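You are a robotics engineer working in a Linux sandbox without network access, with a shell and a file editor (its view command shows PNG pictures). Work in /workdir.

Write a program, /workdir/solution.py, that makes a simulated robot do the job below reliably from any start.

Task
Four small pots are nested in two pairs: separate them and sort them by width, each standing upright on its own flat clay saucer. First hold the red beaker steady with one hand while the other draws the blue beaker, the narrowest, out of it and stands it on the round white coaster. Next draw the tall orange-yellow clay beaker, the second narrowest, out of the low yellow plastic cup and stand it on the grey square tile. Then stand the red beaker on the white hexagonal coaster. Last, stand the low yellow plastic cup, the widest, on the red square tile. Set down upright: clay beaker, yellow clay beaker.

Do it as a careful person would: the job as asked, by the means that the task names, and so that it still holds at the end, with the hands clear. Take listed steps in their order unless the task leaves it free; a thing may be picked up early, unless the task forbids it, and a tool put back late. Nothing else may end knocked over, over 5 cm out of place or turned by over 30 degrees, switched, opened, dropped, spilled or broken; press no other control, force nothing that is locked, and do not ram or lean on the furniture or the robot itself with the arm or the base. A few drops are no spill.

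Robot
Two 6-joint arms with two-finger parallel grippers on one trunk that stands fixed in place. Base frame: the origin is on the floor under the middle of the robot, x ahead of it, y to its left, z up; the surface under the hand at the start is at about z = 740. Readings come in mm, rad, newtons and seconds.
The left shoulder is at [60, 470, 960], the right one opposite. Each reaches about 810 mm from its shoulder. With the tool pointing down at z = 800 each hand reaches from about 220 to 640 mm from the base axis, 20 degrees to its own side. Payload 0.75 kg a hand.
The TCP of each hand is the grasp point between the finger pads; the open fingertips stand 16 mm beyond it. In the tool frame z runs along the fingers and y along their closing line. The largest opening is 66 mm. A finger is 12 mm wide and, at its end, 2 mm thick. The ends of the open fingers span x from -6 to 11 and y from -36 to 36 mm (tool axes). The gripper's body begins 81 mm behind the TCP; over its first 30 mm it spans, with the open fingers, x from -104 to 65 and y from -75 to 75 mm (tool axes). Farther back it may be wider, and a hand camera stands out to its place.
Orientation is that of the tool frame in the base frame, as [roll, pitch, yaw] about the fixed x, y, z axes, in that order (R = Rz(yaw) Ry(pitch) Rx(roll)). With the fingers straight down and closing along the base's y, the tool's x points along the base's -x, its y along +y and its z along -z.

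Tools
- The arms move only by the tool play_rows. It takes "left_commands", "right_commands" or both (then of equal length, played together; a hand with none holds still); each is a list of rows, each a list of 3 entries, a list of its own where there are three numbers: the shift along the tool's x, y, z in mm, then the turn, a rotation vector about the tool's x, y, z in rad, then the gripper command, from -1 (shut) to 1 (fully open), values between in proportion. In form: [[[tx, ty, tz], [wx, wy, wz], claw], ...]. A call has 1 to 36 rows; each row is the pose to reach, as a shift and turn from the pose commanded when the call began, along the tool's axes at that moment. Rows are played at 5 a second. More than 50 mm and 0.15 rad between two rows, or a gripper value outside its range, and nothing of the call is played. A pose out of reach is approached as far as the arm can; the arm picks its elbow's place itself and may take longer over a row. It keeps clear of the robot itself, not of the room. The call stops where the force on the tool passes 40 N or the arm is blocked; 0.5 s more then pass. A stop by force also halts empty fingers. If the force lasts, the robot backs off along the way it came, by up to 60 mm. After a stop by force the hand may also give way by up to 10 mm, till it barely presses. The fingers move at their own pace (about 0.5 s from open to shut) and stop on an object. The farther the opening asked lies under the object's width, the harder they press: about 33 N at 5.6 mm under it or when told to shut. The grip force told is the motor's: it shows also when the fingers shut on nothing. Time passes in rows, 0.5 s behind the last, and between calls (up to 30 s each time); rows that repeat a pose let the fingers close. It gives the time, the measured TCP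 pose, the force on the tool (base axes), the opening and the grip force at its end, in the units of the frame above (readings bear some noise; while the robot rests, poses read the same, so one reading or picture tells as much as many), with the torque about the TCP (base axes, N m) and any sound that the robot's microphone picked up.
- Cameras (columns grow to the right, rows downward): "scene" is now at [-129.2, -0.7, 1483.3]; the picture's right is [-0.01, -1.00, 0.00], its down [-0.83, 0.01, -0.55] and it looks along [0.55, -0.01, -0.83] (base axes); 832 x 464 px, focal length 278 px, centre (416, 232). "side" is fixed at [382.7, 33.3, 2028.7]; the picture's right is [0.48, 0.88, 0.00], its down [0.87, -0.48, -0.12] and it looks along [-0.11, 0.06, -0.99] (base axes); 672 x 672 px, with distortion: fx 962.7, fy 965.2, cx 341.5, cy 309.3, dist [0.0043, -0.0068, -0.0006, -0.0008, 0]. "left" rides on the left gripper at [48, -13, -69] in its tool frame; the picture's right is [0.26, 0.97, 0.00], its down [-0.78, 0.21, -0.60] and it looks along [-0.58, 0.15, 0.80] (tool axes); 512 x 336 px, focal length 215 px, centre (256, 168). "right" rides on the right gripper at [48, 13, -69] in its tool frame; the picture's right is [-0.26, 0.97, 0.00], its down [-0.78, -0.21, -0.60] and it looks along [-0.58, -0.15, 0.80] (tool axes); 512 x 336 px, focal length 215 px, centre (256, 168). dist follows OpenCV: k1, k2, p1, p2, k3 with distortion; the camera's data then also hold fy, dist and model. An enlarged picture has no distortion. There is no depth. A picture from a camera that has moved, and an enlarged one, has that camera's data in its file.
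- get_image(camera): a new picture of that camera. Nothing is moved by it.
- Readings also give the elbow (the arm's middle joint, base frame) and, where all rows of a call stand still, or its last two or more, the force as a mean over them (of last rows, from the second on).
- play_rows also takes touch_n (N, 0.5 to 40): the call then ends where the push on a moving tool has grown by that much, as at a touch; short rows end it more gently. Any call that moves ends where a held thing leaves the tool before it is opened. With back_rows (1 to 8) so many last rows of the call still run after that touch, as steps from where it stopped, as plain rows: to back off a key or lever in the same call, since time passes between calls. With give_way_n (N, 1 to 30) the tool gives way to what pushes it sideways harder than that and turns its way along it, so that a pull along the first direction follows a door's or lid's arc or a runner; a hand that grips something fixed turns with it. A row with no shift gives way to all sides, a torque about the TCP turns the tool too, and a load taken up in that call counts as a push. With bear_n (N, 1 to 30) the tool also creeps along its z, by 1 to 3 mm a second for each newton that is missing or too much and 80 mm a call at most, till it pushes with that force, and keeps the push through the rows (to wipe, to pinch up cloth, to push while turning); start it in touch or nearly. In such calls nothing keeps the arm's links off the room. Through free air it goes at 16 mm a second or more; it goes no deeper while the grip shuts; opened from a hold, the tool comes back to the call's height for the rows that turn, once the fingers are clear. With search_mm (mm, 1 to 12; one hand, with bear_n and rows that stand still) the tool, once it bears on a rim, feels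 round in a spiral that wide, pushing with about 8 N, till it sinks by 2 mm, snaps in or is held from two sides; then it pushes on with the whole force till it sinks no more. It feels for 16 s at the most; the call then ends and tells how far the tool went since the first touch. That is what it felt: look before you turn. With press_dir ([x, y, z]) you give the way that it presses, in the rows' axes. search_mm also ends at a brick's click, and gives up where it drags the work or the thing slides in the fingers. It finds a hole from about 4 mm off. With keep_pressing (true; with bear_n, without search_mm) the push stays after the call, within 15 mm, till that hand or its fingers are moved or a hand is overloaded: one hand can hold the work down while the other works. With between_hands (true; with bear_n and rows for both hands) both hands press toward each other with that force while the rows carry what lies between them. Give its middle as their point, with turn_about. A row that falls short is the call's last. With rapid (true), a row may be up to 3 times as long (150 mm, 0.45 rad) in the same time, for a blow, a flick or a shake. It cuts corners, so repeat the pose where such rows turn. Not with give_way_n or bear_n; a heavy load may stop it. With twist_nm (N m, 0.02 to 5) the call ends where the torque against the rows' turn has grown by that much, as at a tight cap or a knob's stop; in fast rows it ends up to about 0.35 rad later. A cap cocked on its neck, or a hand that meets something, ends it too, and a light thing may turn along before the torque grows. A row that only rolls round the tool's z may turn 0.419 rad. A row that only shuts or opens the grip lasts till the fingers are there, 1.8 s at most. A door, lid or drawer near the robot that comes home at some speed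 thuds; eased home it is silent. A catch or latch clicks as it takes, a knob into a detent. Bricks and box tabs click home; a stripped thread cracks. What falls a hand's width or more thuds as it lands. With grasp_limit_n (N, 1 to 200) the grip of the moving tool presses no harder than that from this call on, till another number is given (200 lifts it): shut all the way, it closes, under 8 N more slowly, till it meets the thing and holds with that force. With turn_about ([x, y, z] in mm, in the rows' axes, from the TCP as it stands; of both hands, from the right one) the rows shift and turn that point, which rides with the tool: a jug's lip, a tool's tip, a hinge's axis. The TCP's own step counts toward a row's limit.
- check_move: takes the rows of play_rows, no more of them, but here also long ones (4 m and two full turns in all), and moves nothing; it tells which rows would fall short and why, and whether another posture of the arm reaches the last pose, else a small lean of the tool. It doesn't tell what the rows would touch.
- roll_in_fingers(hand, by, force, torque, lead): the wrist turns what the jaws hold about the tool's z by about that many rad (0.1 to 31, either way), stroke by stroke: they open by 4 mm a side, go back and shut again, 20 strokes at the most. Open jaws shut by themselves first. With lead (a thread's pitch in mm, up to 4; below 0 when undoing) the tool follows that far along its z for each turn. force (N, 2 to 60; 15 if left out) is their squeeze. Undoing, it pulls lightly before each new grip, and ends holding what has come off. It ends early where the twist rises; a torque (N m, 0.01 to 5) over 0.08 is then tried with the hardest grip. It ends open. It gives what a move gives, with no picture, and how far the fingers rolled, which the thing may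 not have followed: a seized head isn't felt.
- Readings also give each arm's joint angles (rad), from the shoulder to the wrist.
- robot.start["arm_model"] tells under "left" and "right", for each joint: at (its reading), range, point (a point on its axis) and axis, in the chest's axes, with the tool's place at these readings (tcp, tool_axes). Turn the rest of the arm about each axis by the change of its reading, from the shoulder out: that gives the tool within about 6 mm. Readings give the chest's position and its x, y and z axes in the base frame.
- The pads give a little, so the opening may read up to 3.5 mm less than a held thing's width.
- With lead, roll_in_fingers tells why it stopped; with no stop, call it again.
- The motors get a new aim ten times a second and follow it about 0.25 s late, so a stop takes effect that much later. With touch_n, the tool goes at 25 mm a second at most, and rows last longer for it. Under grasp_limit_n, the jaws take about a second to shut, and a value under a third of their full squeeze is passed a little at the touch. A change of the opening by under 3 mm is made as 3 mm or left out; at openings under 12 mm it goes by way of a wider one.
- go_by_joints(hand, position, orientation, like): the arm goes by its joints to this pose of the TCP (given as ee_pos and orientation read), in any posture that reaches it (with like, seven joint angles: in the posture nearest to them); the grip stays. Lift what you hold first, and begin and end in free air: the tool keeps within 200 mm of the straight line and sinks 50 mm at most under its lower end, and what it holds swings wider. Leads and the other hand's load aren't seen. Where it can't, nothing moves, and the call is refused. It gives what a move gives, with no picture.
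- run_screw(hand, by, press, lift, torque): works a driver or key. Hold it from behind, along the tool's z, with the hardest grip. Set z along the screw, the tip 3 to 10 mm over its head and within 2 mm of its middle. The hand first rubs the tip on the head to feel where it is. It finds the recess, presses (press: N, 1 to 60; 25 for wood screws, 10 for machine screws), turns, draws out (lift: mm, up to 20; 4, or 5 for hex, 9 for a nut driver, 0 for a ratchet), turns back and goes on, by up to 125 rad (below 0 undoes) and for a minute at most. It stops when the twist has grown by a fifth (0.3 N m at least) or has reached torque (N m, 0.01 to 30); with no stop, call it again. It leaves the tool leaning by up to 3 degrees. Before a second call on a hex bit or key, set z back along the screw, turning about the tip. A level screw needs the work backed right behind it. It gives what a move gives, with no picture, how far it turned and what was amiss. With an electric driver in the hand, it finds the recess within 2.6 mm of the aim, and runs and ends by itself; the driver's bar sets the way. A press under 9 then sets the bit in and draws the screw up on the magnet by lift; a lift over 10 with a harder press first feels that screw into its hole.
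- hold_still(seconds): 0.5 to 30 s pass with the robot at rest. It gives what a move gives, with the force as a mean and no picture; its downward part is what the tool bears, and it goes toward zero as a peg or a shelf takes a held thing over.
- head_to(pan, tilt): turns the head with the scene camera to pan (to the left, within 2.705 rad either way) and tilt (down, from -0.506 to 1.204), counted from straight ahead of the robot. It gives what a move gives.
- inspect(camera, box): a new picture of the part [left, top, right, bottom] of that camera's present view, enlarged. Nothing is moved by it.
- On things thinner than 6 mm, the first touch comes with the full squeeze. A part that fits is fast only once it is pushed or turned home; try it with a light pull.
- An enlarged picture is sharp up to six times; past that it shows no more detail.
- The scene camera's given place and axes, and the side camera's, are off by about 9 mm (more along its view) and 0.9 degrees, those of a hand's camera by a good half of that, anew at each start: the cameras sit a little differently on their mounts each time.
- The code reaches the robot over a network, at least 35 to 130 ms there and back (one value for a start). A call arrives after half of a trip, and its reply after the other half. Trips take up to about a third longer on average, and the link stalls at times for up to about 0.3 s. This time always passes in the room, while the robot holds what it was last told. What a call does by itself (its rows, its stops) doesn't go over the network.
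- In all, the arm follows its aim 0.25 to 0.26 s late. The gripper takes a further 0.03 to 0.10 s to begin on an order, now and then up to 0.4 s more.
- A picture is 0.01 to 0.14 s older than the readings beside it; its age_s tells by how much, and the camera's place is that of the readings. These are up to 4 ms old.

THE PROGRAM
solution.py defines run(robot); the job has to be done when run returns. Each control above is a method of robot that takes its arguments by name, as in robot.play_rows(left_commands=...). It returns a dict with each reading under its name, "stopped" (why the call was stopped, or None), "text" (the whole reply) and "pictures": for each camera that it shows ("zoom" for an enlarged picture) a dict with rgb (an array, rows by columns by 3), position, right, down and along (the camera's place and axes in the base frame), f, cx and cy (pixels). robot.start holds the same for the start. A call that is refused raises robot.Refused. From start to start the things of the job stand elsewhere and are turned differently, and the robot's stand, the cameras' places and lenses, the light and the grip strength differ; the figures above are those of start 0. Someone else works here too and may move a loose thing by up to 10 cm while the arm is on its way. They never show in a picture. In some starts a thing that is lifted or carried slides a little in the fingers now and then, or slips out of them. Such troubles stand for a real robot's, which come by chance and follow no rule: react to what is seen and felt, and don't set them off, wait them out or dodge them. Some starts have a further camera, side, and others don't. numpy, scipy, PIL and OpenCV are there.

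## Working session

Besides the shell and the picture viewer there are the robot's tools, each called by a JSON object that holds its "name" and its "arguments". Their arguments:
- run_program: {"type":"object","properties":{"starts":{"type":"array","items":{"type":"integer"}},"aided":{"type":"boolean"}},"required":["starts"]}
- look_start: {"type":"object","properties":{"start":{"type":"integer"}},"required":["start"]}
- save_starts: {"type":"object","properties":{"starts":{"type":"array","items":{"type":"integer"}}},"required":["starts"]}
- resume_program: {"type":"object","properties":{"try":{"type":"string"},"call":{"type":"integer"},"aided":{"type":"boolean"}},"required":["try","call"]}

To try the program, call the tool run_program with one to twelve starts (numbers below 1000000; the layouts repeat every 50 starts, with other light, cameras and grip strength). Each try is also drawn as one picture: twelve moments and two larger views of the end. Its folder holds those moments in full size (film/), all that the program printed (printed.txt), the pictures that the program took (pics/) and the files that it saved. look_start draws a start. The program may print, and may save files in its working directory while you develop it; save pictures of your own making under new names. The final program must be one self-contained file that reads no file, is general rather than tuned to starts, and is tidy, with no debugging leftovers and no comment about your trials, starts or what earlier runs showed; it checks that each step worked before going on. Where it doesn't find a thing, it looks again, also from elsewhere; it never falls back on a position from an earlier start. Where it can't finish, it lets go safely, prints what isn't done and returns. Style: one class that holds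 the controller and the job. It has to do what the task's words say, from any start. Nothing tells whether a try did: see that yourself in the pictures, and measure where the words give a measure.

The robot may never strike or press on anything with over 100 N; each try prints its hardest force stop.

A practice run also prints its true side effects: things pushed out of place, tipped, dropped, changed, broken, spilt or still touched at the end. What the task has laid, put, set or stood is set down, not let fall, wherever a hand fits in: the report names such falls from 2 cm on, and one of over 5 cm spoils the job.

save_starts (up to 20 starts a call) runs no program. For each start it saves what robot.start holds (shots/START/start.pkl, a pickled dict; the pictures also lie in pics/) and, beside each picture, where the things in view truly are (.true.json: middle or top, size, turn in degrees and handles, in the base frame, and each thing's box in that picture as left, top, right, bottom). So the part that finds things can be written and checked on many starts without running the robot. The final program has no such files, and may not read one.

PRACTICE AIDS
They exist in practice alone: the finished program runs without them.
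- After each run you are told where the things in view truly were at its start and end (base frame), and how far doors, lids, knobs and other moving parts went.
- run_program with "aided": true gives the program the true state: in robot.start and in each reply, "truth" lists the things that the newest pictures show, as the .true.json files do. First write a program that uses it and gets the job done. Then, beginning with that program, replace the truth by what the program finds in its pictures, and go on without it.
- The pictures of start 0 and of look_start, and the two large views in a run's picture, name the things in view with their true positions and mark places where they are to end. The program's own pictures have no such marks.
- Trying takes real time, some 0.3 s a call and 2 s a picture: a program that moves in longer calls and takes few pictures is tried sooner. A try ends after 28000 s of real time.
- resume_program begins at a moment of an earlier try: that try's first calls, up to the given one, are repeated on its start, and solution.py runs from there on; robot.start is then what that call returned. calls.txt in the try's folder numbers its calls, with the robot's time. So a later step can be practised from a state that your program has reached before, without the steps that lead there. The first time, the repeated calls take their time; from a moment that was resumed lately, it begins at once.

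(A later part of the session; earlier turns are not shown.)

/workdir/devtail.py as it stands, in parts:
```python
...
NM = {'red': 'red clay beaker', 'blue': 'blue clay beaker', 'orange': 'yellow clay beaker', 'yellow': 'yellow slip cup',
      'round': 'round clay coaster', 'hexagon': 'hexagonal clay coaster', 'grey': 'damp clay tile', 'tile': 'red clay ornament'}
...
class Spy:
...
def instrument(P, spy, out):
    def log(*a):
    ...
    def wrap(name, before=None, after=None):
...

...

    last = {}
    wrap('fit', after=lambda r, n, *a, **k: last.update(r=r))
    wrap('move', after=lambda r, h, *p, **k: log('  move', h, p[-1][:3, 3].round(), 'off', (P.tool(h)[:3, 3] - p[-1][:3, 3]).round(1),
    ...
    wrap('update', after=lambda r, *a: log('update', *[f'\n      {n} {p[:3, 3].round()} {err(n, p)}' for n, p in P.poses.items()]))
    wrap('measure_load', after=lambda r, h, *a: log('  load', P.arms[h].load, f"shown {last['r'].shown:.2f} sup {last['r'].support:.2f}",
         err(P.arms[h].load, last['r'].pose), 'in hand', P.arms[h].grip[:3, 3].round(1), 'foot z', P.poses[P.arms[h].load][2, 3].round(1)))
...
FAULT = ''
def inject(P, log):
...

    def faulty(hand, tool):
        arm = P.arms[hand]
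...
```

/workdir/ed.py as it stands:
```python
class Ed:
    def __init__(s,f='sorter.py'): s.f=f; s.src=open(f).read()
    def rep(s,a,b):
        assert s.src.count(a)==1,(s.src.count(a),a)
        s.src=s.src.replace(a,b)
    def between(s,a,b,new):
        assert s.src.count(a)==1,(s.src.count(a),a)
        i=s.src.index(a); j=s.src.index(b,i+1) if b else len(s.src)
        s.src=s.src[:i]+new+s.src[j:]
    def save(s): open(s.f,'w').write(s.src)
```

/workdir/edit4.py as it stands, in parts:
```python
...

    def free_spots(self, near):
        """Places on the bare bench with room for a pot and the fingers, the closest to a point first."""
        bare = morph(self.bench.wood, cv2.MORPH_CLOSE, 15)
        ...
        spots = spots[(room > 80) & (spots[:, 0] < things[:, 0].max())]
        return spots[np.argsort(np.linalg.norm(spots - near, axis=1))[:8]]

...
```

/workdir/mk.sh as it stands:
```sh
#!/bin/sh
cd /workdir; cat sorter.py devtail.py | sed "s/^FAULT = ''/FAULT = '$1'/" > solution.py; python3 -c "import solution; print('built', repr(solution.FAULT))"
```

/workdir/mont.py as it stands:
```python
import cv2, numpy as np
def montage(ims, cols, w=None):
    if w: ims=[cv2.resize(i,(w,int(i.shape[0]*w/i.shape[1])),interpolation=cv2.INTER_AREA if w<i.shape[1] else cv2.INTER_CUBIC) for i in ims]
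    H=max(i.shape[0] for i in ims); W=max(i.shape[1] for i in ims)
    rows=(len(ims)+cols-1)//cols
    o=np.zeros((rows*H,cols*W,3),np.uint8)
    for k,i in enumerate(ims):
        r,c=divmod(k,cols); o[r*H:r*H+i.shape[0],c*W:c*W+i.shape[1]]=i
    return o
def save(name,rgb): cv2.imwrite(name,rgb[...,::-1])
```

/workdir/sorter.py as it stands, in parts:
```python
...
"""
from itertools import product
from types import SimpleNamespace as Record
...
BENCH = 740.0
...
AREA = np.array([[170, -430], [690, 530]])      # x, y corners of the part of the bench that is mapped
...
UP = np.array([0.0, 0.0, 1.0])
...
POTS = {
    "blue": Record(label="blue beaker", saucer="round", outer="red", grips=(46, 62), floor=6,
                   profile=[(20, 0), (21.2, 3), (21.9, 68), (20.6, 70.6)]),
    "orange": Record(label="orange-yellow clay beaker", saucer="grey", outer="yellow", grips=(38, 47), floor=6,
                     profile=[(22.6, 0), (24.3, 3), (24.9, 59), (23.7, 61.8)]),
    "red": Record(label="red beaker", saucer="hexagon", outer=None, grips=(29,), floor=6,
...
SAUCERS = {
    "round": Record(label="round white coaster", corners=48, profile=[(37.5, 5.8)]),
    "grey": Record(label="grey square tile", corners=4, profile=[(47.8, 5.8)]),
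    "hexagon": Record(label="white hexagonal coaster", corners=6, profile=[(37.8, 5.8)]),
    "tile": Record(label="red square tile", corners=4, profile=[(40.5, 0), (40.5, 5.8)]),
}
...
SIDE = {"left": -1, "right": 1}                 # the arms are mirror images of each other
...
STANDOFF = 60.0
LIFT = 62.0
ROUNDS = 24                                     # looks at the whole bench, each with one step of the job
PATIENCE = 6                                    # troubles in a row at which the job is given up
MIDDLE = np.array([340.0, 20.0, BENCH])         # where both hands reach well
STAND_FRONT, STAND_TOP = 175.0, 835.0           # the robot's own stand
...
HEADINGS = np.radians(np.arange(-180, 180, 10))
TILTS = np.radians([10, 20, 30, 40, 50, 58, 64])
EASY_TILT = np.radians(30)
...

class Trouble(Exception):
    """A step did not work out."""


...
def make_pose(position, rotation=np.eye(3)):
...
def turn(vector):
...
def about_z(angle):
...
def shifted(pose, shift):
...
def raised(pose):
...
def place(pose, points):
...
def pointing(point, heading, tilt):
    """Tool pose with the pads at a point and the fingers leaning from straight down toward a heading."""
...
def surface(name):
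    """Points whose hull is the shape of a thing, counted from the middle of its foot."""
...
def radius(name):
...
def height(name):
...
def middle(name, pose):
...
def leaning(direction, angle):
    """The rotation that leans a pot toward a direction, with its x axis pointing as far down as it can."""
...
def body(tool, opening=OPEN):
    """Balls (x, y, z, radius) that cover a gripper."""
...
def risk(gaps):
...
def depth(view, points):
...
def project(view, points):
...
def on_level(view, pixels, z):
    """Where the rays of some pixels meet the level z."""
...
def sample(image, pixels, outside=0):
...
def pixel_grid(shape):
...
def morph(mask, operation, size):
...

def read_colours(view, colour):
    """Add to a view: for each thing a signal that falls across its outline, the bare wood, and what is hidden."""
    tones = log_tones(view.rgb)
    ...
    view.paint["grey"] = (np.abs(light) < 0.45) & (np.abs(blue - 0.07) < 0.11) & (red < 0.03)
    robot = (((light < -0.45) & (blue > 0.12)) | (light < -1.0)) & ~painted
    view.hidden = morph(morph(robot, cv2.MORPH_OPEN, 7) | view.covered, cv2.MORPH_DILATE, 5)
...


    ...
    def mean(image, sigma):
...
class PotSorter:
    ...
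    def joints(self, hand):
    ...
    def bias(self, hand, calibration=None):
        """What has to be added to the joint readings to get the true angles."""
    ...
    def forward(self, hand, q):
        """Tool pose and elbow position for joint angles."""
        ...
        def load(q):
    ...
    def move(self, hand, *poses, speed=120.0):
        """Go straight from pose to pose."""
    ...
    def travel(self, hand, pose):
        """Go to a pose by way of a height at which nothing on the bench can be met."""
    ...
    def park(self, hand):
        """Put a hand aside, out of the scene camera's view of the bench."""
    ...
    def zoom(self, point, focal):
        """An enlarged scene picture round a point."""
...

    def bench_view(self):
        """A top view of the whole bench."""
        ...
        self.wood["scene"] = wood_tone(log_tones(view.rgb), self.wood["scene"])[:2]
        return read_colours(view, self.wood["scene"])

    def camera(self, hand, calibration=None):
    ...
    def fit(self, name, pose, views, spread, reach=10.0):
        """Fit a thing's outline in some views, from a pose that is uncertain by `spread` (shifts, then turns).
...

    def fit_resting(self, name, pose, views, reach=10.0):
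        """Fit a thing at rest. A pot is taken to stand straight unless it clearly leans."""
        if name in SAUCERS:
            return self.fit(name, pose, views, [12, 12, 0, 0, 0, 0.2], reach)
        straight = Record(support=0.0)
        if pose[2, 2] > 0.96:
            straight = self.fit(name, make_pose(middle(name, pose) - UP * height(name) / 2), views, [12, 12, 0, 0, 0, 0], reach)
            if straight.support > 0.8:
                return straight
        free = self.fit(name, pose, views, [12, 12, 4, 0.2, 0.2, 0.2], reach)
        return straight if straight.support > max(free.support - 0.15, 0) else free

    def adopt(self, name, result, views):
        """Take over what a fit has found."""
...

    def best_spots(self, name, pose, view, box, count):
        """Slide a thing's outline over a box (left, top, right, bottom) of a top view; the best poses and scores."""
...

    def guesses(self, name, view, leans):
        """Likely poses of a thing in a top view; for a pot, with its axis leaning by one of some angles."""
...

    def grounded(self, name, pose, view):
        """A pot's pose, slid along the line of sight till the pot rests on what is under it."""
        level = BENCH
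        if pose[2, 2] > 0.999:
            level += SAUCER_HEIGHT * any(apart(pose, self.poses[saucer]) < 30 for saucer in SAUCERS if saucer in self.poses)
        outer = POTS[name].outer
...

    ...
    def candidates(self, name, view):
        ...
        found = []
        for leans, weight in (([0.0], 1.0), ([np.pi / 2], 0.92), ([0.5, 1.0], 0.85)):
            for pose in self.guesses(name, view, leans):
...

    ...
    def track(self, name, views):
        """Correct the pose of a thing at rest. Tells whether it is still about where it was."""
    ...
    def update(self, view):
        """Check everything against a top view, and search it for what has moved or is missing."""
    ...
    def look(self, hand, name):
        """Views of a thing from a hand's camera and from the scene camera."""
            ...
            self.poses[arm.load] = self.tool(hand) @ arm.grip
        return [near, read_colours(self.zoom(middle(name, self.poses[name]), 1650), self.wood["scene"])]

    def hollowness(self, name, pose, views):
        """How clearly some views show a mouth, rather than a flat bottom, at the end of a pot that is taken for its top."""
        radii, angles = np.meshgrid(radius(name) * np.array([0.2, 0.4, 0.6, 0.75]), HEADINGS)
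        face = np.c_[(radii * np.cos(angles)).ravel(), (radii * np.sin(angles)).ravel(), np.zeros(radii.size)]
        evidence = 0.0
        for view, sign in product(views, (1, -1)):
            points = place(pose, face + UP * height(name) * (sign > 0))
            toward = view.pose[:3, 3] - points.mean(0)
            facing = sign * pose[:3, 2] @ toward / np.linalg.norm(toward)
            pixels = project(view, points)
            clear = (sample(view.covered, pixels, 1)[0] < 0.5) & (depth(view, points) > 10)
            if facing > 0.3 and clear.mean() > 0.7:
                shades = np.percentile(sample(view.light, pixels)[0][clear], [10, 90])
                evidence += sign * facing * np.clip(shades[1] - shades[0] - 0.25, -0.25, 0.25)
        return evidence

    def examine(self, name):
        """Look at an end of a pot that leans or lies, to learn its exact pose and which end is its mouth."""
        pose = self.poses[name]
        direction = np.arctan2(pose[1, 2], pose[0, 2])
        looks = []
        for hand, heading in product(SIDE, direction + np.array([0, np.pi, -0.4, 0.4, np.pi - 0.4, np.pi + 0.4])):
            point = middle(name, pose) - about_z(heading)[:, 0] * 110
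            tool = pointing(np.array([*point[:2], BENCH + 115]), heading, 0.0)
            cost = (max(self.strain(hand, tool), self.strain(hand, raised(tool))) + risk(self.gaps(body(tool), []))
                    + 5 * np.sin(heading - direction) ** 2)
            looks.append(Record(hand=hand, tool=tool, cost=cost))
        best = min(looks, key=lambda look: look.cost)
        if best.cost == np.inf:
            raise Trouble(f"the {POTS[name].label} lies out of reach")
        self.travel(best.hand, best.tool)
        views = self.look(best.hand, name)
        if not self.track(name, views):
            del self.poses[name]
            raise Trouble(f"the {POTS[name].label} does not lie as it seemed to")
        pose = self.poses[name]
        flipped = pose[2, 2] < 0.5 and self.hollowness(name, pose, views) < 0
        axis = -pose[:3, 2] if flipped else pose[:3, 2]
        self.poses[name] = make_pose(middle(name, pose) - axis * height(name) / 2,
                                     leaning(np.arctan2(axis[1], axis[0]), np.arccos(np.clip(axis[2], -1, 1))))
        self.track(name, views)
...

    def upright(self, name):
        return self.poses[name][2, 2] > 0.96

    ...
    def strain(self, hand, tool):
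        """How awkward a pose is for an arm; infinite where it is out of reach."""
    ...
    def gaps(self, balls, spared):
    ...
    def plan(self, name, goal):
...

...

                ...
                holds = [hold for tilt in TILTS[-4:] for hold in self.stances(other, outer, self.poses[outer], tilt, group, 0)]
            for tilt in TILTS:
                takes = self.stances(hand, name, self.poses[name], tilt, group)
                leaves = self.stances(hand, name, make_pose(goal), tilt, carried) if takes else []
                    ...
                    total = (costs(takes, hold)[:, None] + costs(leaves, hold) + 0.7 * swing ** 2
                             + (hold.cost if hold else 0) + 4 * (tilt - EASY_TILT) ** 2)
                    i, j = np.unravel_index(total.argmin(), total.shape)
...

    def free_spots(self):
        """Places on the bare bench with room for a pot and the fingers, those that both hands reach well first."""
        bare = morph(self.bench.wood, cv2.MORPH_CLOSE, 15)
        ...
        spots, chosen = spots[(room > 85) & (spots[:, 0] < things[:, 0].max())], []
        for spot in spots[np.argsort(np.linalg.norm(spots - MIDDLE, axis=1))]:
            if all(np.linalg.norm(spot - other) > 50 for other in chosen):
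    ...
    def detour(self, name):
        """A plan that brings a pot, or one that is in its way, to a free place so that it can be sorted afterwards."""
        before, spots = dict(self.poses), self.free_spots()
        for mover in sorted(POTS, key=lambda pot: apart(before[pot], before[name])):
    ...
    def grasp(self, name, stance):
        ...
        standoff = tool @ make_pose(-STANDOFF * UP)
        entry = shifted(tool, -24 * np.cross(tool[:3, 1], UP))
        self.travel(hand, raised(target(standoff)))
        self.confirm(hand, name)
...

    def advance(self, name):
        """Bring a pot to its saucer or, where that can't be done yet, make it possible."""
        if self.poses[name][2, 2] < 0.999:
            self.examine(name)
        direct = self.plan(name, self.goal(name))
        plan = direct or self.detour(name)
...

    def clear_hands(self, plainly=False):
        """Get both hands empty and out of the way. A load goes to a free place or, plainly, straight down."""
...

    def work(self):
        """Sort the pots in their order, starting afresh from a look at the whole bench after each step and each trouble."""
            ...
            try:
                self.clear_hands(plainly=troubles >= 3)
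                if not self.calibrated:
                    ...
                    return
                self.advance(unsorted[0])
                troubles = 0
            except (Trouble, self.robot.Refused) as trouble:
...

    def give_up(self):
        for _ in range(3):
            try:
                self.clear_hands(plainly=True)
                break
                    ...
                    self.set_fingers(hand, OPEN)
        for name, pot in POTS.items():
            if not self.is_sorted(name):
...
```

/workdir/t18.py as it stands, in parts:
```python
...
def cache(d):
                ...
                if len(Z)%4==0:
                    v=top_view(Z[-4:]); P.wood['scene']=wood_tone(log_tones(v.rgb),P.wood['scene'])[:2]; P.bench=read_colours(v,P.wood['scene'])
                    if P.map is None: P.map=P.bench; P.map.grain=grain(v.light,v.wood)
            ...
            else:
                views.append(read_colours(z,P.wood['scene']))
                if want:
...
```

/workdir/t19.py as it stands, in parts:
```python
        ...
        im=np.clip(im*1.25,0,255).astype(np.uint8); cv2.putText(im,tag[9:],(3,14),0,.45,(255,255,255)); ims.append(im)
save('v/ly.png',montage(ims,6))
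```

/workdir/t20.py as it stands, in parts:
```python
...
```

View /workdir/v/a.png

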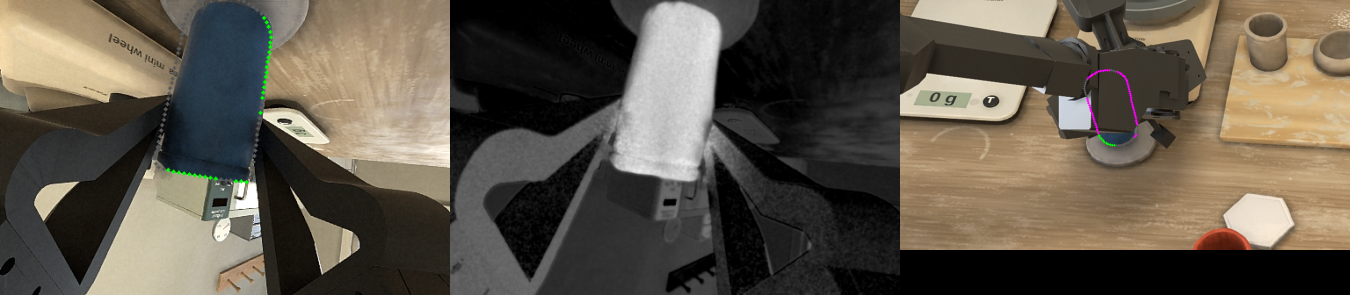

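```bash
cd /workdir && cat > edit8.py <<'EOF'
from ed import Ed
e=Ed()
e.rep('''def read_colours(view, colour):
    """Add to a view: for each thing a signal that falls across its outline, the bare wood, and what is hidden."""''',
'''def read_colours(view, colour, arms=False):
    """Add to a view: for each thing a signal that falls across its outline, the bare wood, and what is hidden.

    `colour` is that of the wood, and `arms` marks the pixels that may well show the robot.
    """''')
e.rep('''    robot = (((light < -0.45) & (blue > 0.12)) | (light < -1.0)) & ~painted''',
'''    robot = (((light < -0.45) & (blue > 0.12)) | (light < np.where(arms, -0.35, -1.0))) & ~painted''')
e.rep('''    def bench_view(self):''','''    def read_scene(self, view):
        """Read the colours of a view of the scene camera, minding where the arms are in it."""
        arms = np.zeros(view.covered.shape, np.uint8)
        for hand, arm in self.arms.items():
            tool, elbow = self.forward(hand, self.joints(hand) + self.bias(hand))
            forearm = np.linspace(place(tool, -arm.hand * UP), elbow, 15)
            for ball in np.r_[body(tool, self.readings[hand + "_width"]), np.c_[forearm, np.full(15, 30)]]:
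                size = (ball[3] + 5) * view.f / depth(view, ball[:3])
                cv2.circle(arms, project(view, ball[:3]).astype(int).tolist(), int(size), 1, -1)
        return read_colours(view, self.wood["scene"], arms)

    def bench_view(self):''')
e.rep('''        return read_colours(view, self.wood["scene"])
''','''        return self.read_scene(view)
''')
e.rep('''read_colours(self.zoom(middle(name, self.poses[name]), 1650), self.wood["scene"])]''','''self.read_scene(self.zoom(middle(name, self.poses[name]), 1650))]''')
e.between('    def fit_resting(','    def adopt(','''    def fit_resting(self, name, pose, views, reach=10.0):
        """Fit a thing at rest. Unless it leans, it can only have slid or turned on the bench."""
        if pose[2, 2] > STRAIGHT:
            spread = [12, 12, 0, 0, 0, 0.2 * (name in SAUCERS)]
        elif abs(pose[2, 2]) < 0.01:
            spread = [12, 12, 3, 0, 0, 0.2]
        else:
            spread = [12, 12, 4, 0.15, 0.15, 0.15]
        return self.fit(name, pose, views, spread, reach)

''')
e.between('    def guesses(self','    def grounded(','''    def attitudes(self, name, pixel, view, leans):
        """Poses of a pot at rest with its middle at a pixel and its axis leaning any way by one of some angles."""
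        poses = [make_pose(0, leaning(direction, lean)) for lean in leans
                 for direction in np.linspace(0, 2 * np.pi, 1 + int(15 * np.sin(lean) ** 0.7), endpoint=False)]
        point = on_level(view, pixel, BENCH + 30)
        return [self.grounded(name, shifted(pose, point - middle(name, pose)), view) for pose in poses]

    def guesses(self, name, view, leans):
        """Likely poses of a thing in a top view."""
        spots = []
        if name in SAUCERS:
            for angle in np.arange(0, 2 * np.pi / SAUCERS[name].corners, 0.14):
                pose = make_pose([*AREA.mean(0), BENCH], about_z(angle))
                spots += self.best_spots(name, pose, view, np.r_[0, 0, view.hidden.shape[::-1]], 3)
        else:
            _, _, stats, blobs = cv2.connectedComponentsWithStats(morph(view.paint[name], cv2.MORPH_OPEN, 3).astype(np.uint8))
            for blob in blobs[1:][stats[1:, cv2.CC_STAT_AREA] > 120]:
                for pose in self.attitudes(name, blob, view, leans):
                    anchor = project(view, pose[:3, 3])
                    spots += self.best_spots(name, pose, view, np.r_[anchor - 70, anchor + 70], 2)
        return [pose for _, pose in sorted(spots, key=lambda spot: -spot[0])[:8]]

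''')
e.rep("        if pose[2, 2] > 0.999:\n            level +=","        if pose[2, 2] > STRAIGHT:\n            level +=")
e.rep("for leans, weight in (([0.0], 1.0), ([np.pi / 2], 0.92), ([0.5, 1.0], 0.85)):","for leans, weight in LEANS:")
e.rep('''LIFT = 62.0
''','''LIFT = 62.0
STRAIGHT = 0.999                                # cosine of the lean up to which a pot stands straight
LEANS = [([0.0], 1.0), ([np.pi / 2], 0.97), ([0.2, 0.55, 0.9, 1.25], 0.82)]   # standing, lying, leaning: how likely
''')
e.between('    def hollowness(','    def upright(','''    def hollowness(self, name, pose, views):
        """How clearly some views show a mouth, rather than a flat bottom, at the end of a pot that is taken for its top."""
        circle = np.c_[np.cos(HEADINGS), np.sin(HEADINGS), np.zeros(len(HEADINGS))] * radius(name)
        face = np.vstack([circle * share for share in (0.2, 0.4, 0.55, 0.7)])
        evidence = 0.0
        for view, sign in product(views, (1, -1)):
            points = place(pose, face + UP * height(name) * (sign > 0))
            toward = view.pose[:3, 3] - points.mean(0)
            facing = sign * pose[:3, 2] @ toward / np.linalg.norm(toward)
            if facing > 0.3 and (sample(view.covered, project(view, points), 1) < 0.5).mean() > 0.7:
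                wall = place(pose, circle * 0.5 + UP * height(name) * (0.5 - 0.2 * sign))
                inner, outer = (sample(view.light, project(view, part))[0] for part in (points, wall))
                contrast = np.median(outer) - np.percentile(inner, 20)
                DEBUG.append((view.hand, sign, round(facing, 2), round(float(contrast), 2), np.diff(np.percentile(inner, [10, 90])).round(2)))
                evidence += sign * facing * np.clip(contrast - 0.5, -0.3, 0.3)
        return evidence

    def locate(self, name, views):
        """Find afresh how a pot stands or lies about where it was, from a hand's view and the scene camera's."""
        best, top_score = None, 0.6
        pixel = project(views[1], middle(name, self.poses[name]))
        for leans, weight in LEANS:
            for pose in self.attitudes(name, pixel, views[1], leans) if top_score < weight else []:
                result = self.fit_resting(name, pose, views)
                if result.shown > 0.3 and weight * result.support > top_score:
                    best, top_score = result, weight * result.support
        if best is None:
            del self.poses[name]
            raise Trouble(f"the {POTS[name].label} is not where it seemed to be")
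        self.adopt(name, best, views)
        if best.pose[2, 2] < 0.5 and self.hollowness(name, best.pose, views) < 0:
            self.poses[name] = best.pose @ make_pose(height(name) * UP, turn([np.pi, 0, 0]))
            self.track(name, views)

    def examine(self, name):
        """Take a close look at a pot, along its axis if it lies, so that one of its ends shows."""
        pose, looks = self.poses[name], []
        for hand, heading in product(SIDE, HEADINGS):
            ahead = about_z(heading)[:, 0]
            tool = pointing(middle(name, pose) * [1, 1, 0] - 110 * ahead + (BENCH + 115) * UP, heading, 0.0)
            cost = (max(self.strain(hand, tool), self.strain(hand, raised(tool))) + risk(self.gaps(body(tool), []))
                    + self.hiding(tool, pose[:3, 3]) + 10 * np.cross(ahead, pose[:3, 2])[2] ** 2)
            looks.append(Record(hand=hand, tool=tool, cost=cost))
        best = min(looks, key=lambda look: look.cost)
        if best.cost == np.inf:
            raise Trouble(f"the {POTS[name].label} is out of reach")
        self.travel(best.hand, best.tool)
        self.locate(name, self.look(best.hand, name))
        self.park(best.hand)

''')
e.rep('class Trouble(','DEBUG = []\n\n\nclass Trouble(')
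e.rep('''            for tilt in TILTS:
                takes''','''            for tilt in TILTS if self.upright(name) else np.r_[TILTS, -TILTS[3:]]:
                takes''')
e.rep("4 * (tilt - EASY_TILT) ** 2","4 * (abs(tilt) - EASY_TILT) ** 2")
e.rep('''        entry = shifted(tool, -24 * np.cross(tool[:3, 1], UP))
''','''        entry = shifted(tool, -24 * np.r_[tool[:2, 2], 0] / np.linalg.norm(tool[:2, 2]))
''')
e.rep('''    def free_spots(self):
        """Places on the bare bench with room for a pot and the fingers, those that both hands reach well first."""''',
'''    def free_spots(self, near):
        """Places on the bare bench with room for a pot and the fingers, the closest to a point first."""''')
e.rep("np.linalg.norm(spots - MIDDLE, axis=1)","np.linalg.norm(spots - near, axis=1)")
e.rep("dict(self.poses), self.free_spots()","dict(self.poses), self.free_spots(MIDDLE)")
e.rep('''    def advance(self, name):
        """Bring a pot to its saucer or, where that can't be done yet, make it possible."""
        if self.poses[name][2, 2] < 0.999:
            self.examine(name)
''','''    def advance(self, name):
        """Bring a pot to its saucer or, where that can't be done yet, make it possible."""
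''')
e.rep('''                self.advance(unsorted[0])
''','''                if troubles > 1 or self.poses[unsorted[0]][2, 2] < STRAIGHT:
                    self.examine(unsorted[0])
                self.advance(unsorted[0])
''')
e.between('    def clear_hands(','    def work(','''    def clear_hands(self, plainly):
        """Get both hands empty and out of the way. A load goes to a free place or, plainly, straight down."""
        for hand in sorted(SIDE, key=lambda hand: -self.tool(hand)[2, 3]):
            arm, tool = self.arms[hand], self.tool(hand)
            if arm.load and not self.holds(hand, arm.load):
                self.poses.pop(arm.load, None)
            elif arm.load and not plainly:
                self.set_down(self.best_stance(hand, self.free_spots(tool[:3, 3])), None)
            elif arm.load:
                with suppress(Trouble):
                    bottom = place(tool @ arm.grip, surface(arm.load))[:, 2].min()
                    self.move(hand, shifted(tool, UP * (BENCH + 3 - bottom)), speed=30)
            self.let_go(hand)
            self.park(hand)

''')
e.rep("self.clear_hands(plainly=troubles >= 3)","self.clear_hands(plainly=troubles > 1)")
e.between('    def give_up(','        for name, pot in POTS.items():','''    def give_up(self):
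        with suppress(Trouble, self.robot.Refused):
            self.clear_hands(plainly=True)
''')
e.rep("from itertools import product","from contextlib import suppress\nfrom itertools import product")
e.save()
for f in ('replay.py','t18.py'):
    s=open(f).read().replace("read_colours(v,P.wood['scene'])","P.read_scene(v)").replace("read_colours(z,P.wood['scene'])","P.read_scene(z)"); open(f,'w').write(s)
EOF
python3 edit8.py && ./mk.sh && cat > t22.py <<'EOF'
from replay import *
import glob,time
exec(open('devtail.py').read().split('np.set_print')[0].split('traceback\n')[1])
for f in sorted(glob.glob(sys.argv[1])):
    tag,n,P,V,T=pickle.load(open(f,'rb')); t=T[NM[n]]; t0=time.time()
    P.poses.pop(n,None); P.update(P.bench); p=P.poses[n]
    print(tag,n,'scene',(middle(n,p)-t['centre']).round(),np.degrees(np.arccos(p[2,2])).round(),t['tilt'],round(time.time()-t0,1),end=' ')
    R=[]; fr=P.fit_resting
    def rec(*a): r=fr(*a); R.append((round(r.support,2),np.degrees(np.arccos(r.pose[2,2])).round())); return r
    P.fit_resting=rec; sorter.DEBUG.clear()
    try: P.locate(n,V)
    except Trouble as e: print(e); continue
    p=P.poses[n]; print('->',(middle(n,p)-t['centre']).round(),p[:3,2],round(time.time()-t0,1)); print('    ',[(float(a),int(b)) for a,b in sorted(R)[::-1][:7]],[[str(x) for x in d] for d in sorter.DEBUG])
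EOF
python3 t22.py 'cases/010*'
```

```text
built ''
010_start10:104 blue scene [ 2.  4. -0.] 90.0 88 1.3 -> [ 2.  4. -0.] [-0.83  0.56  0.  ] 4.0
     [(0.92, 88), (0.9, 90), (0.89, 86), (0.84, 90), (0.83, 90), (0.82, 90), (0.82, 90)] [['left', '1', '0.53', '1.22', '[1.1]']]
010_start11:88 blue scene [-3. -2.  0.] 90.0 88 1.4 -> [-4. -1. -1.] [-0.02  1.    0.  ] 2.1
     [(0.95, 90), (0.95, 90), (0.94, 90), (0.94, 90), (0.93, 90), (0.93, 90), (0.92, 90)] [['left', '1', '0.56', '0.9', '[0.41]']]
010_start12:176 orange scene [ 4.  2. -0.] 90.0 88 1.0 -> [ 5.  2. -2.] [ 0.79 -0.61  0.  ] 1.7
     [(0.96, 90), (0.95, 90), (0.95, 90), (0.95, 90), (0.94, 90), (0.94, 90), (0.94, 90)] [['None', '1', '0.57', '0.07', '[0.31]']]
010_start12:94 blue scene [ 6. -1.  0.] 90.0 88 1.3 -> [ 7. -1. -1.] [0.17 0.99 0.  ] 2.1
     [(1.0, 90), (1.0, 90), (1.0, 90), (1.0, 90), (0.99, 90), (0.99, 90), (0.99, 90)] [['left', '1', '0.51', '0.68', '[0.49]']]
010_start9:169 orange scene [ 7.  2. -0.] 90.0 88 0.9 -> [6. 2. 1.] [-1.   -0.09 -0.  ] 1.7
     [(0.95, 90), (0.95, 90), (0.94, 90), (0.94, 90), (0.94, 90), (0.93, 90), (0.92, 90)] [['right', '1', '0.52', '0.5', '[0.39]'], ['None', '1', '0.53', '0.61', '[0.38]']]
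010_start9:198 orange scene [ 5.  2. -1.] 90.0 88 1.4 -> [5. 2. 0.] [-0.89 -0.47 -0.  ] 2.2
     [(0.86, 90), (0.86, 90), (0.85, 90), (0.84, 90), (0.84, 90), (0.83, 90), (0.83, 90)] [['right', '1', '0.6', '0.56', '[0.37]'], ['None', '1', '0.42', '0.61', '[0.25]']]
010_start9:92 blue scene [ 4. -0. -1.] 90.0 90 1.2 -> [ 4. -0. -0.] [ 0.11  0.99 -0.  ] 2.0
     [(0.96, 90), (0.96, 90), (0.94, 90), (0.93, 90), (0.93, 90), (0.93, 90), (0.92, 90)] [['left', '1', '0.55', '1.27', '[0.5]']]
```

```bash
cd /workdir && cat > t23.py <<'EOF'
from replay import *
import glob,time
exec(open('devtail.py').read().split('np.set_print')[0].split('traceback\n')[1])
ims=[]
for f in sorted(glob.glob(sys.argv[1])):
    tag,n,P,V,T=pickle.load(open(f,'rb'))
    P.poses.pop(n,None); P.update(P.bench)
    try: P.locate(n,V)
    except Trouble: continue
    p=P.poses[n]; ax=p[:3,2]; side=np.cross(UP,ax); side/=np.linalg.norm(side); up=np.cross(ax,side)
    g=(pixel_grid((110,110))-55)/40*radius(n)
    for v,sg in product(V,(1,-1)):
        c=place(p,UP*height(n)*(sg>0)); tw=v.pose[:3,3]-c; fc=sg*ax@tw/np.linalg.norm(tw)
        if fc>.15:
            L=sample(v.light,project(v,c+g[...,:1]*side-g[...,1:]*up)); L=L-np.median(L[35:75,35:75])
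            im=cv2.cvtColor(np.clip(110+L*130,0,255).astype(np.uint8),cv2.COLOR_GRAY2RGB); cv2.circle(im,(55,55),40,(255,0,0),1); cv2.circle(im,(55,55),24,(0,255,0),1)
            cv2.putText(im,f'{tag[9:]} {fc:.1f}',(1,10),0,.35,(255,255,0)); ims.append(im)
save('v/ly.png',montage(ims,9))
EOF
python3 t23.py 'cases/010*'
```

```text
(no output)
```

View /workdir/v/ly.png

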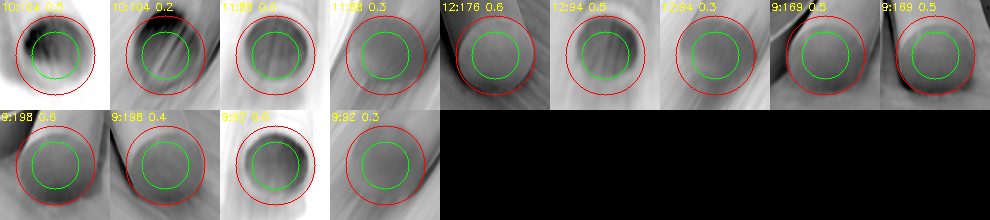

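```bash
cd /workdir && cat > edit9.py <<'EOF'
from ed import Ed
e=Ed()
e.between('    def hollowness(','    def locate(','''    def hollowness(self, name, pose, views):
        """How clearly some views show a mouth, rather than a flat bottom, at the end of a pot that is taken for its top.

        On the camera's side of a mouth one looks deep into the pot, where it is dark.
        """
        def shade(shares):
            points = [end + share * radius(name) * turn(angle * axis) @ nearer
                      for share in shares for angle in np.linspace(-0.8, 0.8, 9)]
            return np.median(sample(view.light, project(view, np.array(points)), np.nan))

        evidence, axis = 0.0, pose[:3, 2]
        for view, sign in product(views, (1, -1)):
            end = middle(name, pose) + sign * axis * height(name) / 2
            toward = unit(view.pose[:3, 3] - end)
            nearer, facing = unit(toward - axis * (axis @ toward)), sign * axis @ toward
            if facing > 0.25:
                contrast = np.nan_to_num(shade((-0.6, -0.7, -0.8)) - shade((0.3, 0.45, 0.6)) - 0.08)
                DEBUG.append((view.hand, sign, round(facing, 2), round(float(contrast), 2)))
                evidence += sign * facing * np.clip(contrast, -0.3, 0.3)
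        return evidence

''')
e.rep('''def make_pose(''','''def unit(vector):
    return vector / np.linalg.norm(vector)


def make_pose(''')
e.rep("-24 * np.r_[tool[:2, 2], 0] / np.linalg.norm(tool[:2, 2]))","-24 * unit(tool[:3, 2] * [1, 1, 0]))")
e.save()
EOF
python3 edit9.py && ./mk.sh "blue orange tip " && python3 t22.py 'cases/010*' | sed 's/\[(.*)\]//' | cut -c1-150
```

```text
built 'blue orange tip '
010_start10:104 blue scene [ 2.  4. -0.] 90.0 88 1.4 -> [ 2.  4. -0.] [-0.83  0.56  0.  ] 4.4
      [['left', '1', '0.53', '0.9']]
010_start11:88 blue scene [-3. -2.  0.] 90.0 88 1.5 -> [-4. -1. -1.] [-0.02  1.    0.  ] 2.3
      [['left', '1', '0.56', '0.5'], ['None', '-1', '0.27', '0.11']]
010_start12:176 orange scene [ 4.  2. -0.] 90.0 88 1.0 -> [ 5.  2. -2.] [ 0.79 -0.61  0.  ] 1.9
      [['None', '1', '0.57', '-0.43']]
010_start12:94 blue scene [ 6. -1.  0.] 90.0 88 1.4 -> [ 7. -1. -1.] [0.17 0.99 0.  ] 2.3
      [['left', '1', '0.51', '0.42'], ['None', '-1', '0.29', '0.03']]
010_start9:169 orange scene [ 7.  2. -0.] 90.0 88 1.1 -> [5. 2. 1.] [0.99 0.1  0.  ] 2.0
      [['right', '1', '0.52', '-0.39'], ['None', '1', '0.53', '-0.49']]
010_start9:198 orange scene [ 5.  2. -1.] 90.0 88 1.5 -> [ 4.  2. -0.] [0.88 0.47 0.  ] 2.4
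      [['right', '1', '0.6', '-0.5'], ['None', '1', '0.42', '-0.35']]
010_start9:92 blue scene [ 4. -0. -1.] 90.0 90 1.5 -> [ 4. -0. -0.] [ 0.11  0.99 -0.  ] 2.3
      [['left', '1', '0.55', '0.33'], ['None', '-1', '0.29', '0.05']]
```

```bash
cd /workdir && cat > edit10.py <<'EOF'
from ed import Ed
e=Ed()
e.rep('''                DEBUG.append((view.hand, sign, round(facing, 2), round(float(contrast), 2)))
''','')
e.rep('DEBUG = []\n\n\n','')
e.rep("if facing > 0.25:","if facing > 0.35:")
e.rep('''        if best.pose[2, 2] < 0.5 and self.hollowness(name, best.pose, views) < 0:
            self.poses[name] = best.pose @ make_pose(height(name) * UP, turn([np.pi, 0, 0]))
            self.track(name, views)
''','''        hollowness = self.hollowness(name, best.pose, views) if best.pose[2, 2] < 0.5 else 1.0
        if abs(hollowness) < 0.03:
            raise Trouble(f"neither end of the {POTS[name].label} shows clearly")
        if hollowness < 0:
            self.poses[name] = best.pose @ make_pose(height(name) * UP, turn([np.pi, 0, 0]))
            self.track(name, views)
''')
e.save()
d=Ed('devtail.py')
d.rep("    def faulty(","    if 'any' in FAULT:\n        todo = set(rng.choice(list(POTS), 2, replace=False, p=[.35, .35, .2, .1]))\n\n    def faulty(")
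d.rep("    wrap('measure_load', after=lambda r, h, *a: log(","    wrap('measure_load', before=lambda *a: last.update(all=[]), after=lambda r, h, *a: last.update(r=max(last['all'], key=lambda r: r.support)) or log(len(last['all']) * ' ' if len(last['all']) == 1 else 'MULTI', ")
d.rep("wrap('fit', after=lambda r, n, *a, **k: last.update(r=r))","wrap('fit', after=lambda r, n, *a, **k: (last.update(r=r), last.setdefault('all', []).append(r)))")
d.save()
EOF
python3 edit10.py && sed -i 's/; sorter.DEBUG.clear()//; s/,\[\[str(x) for x in d\] for d in sorter.DEBUG\]//' t22.py && ./mk.sh "any tip"
```

```text
built 'any tip'
```

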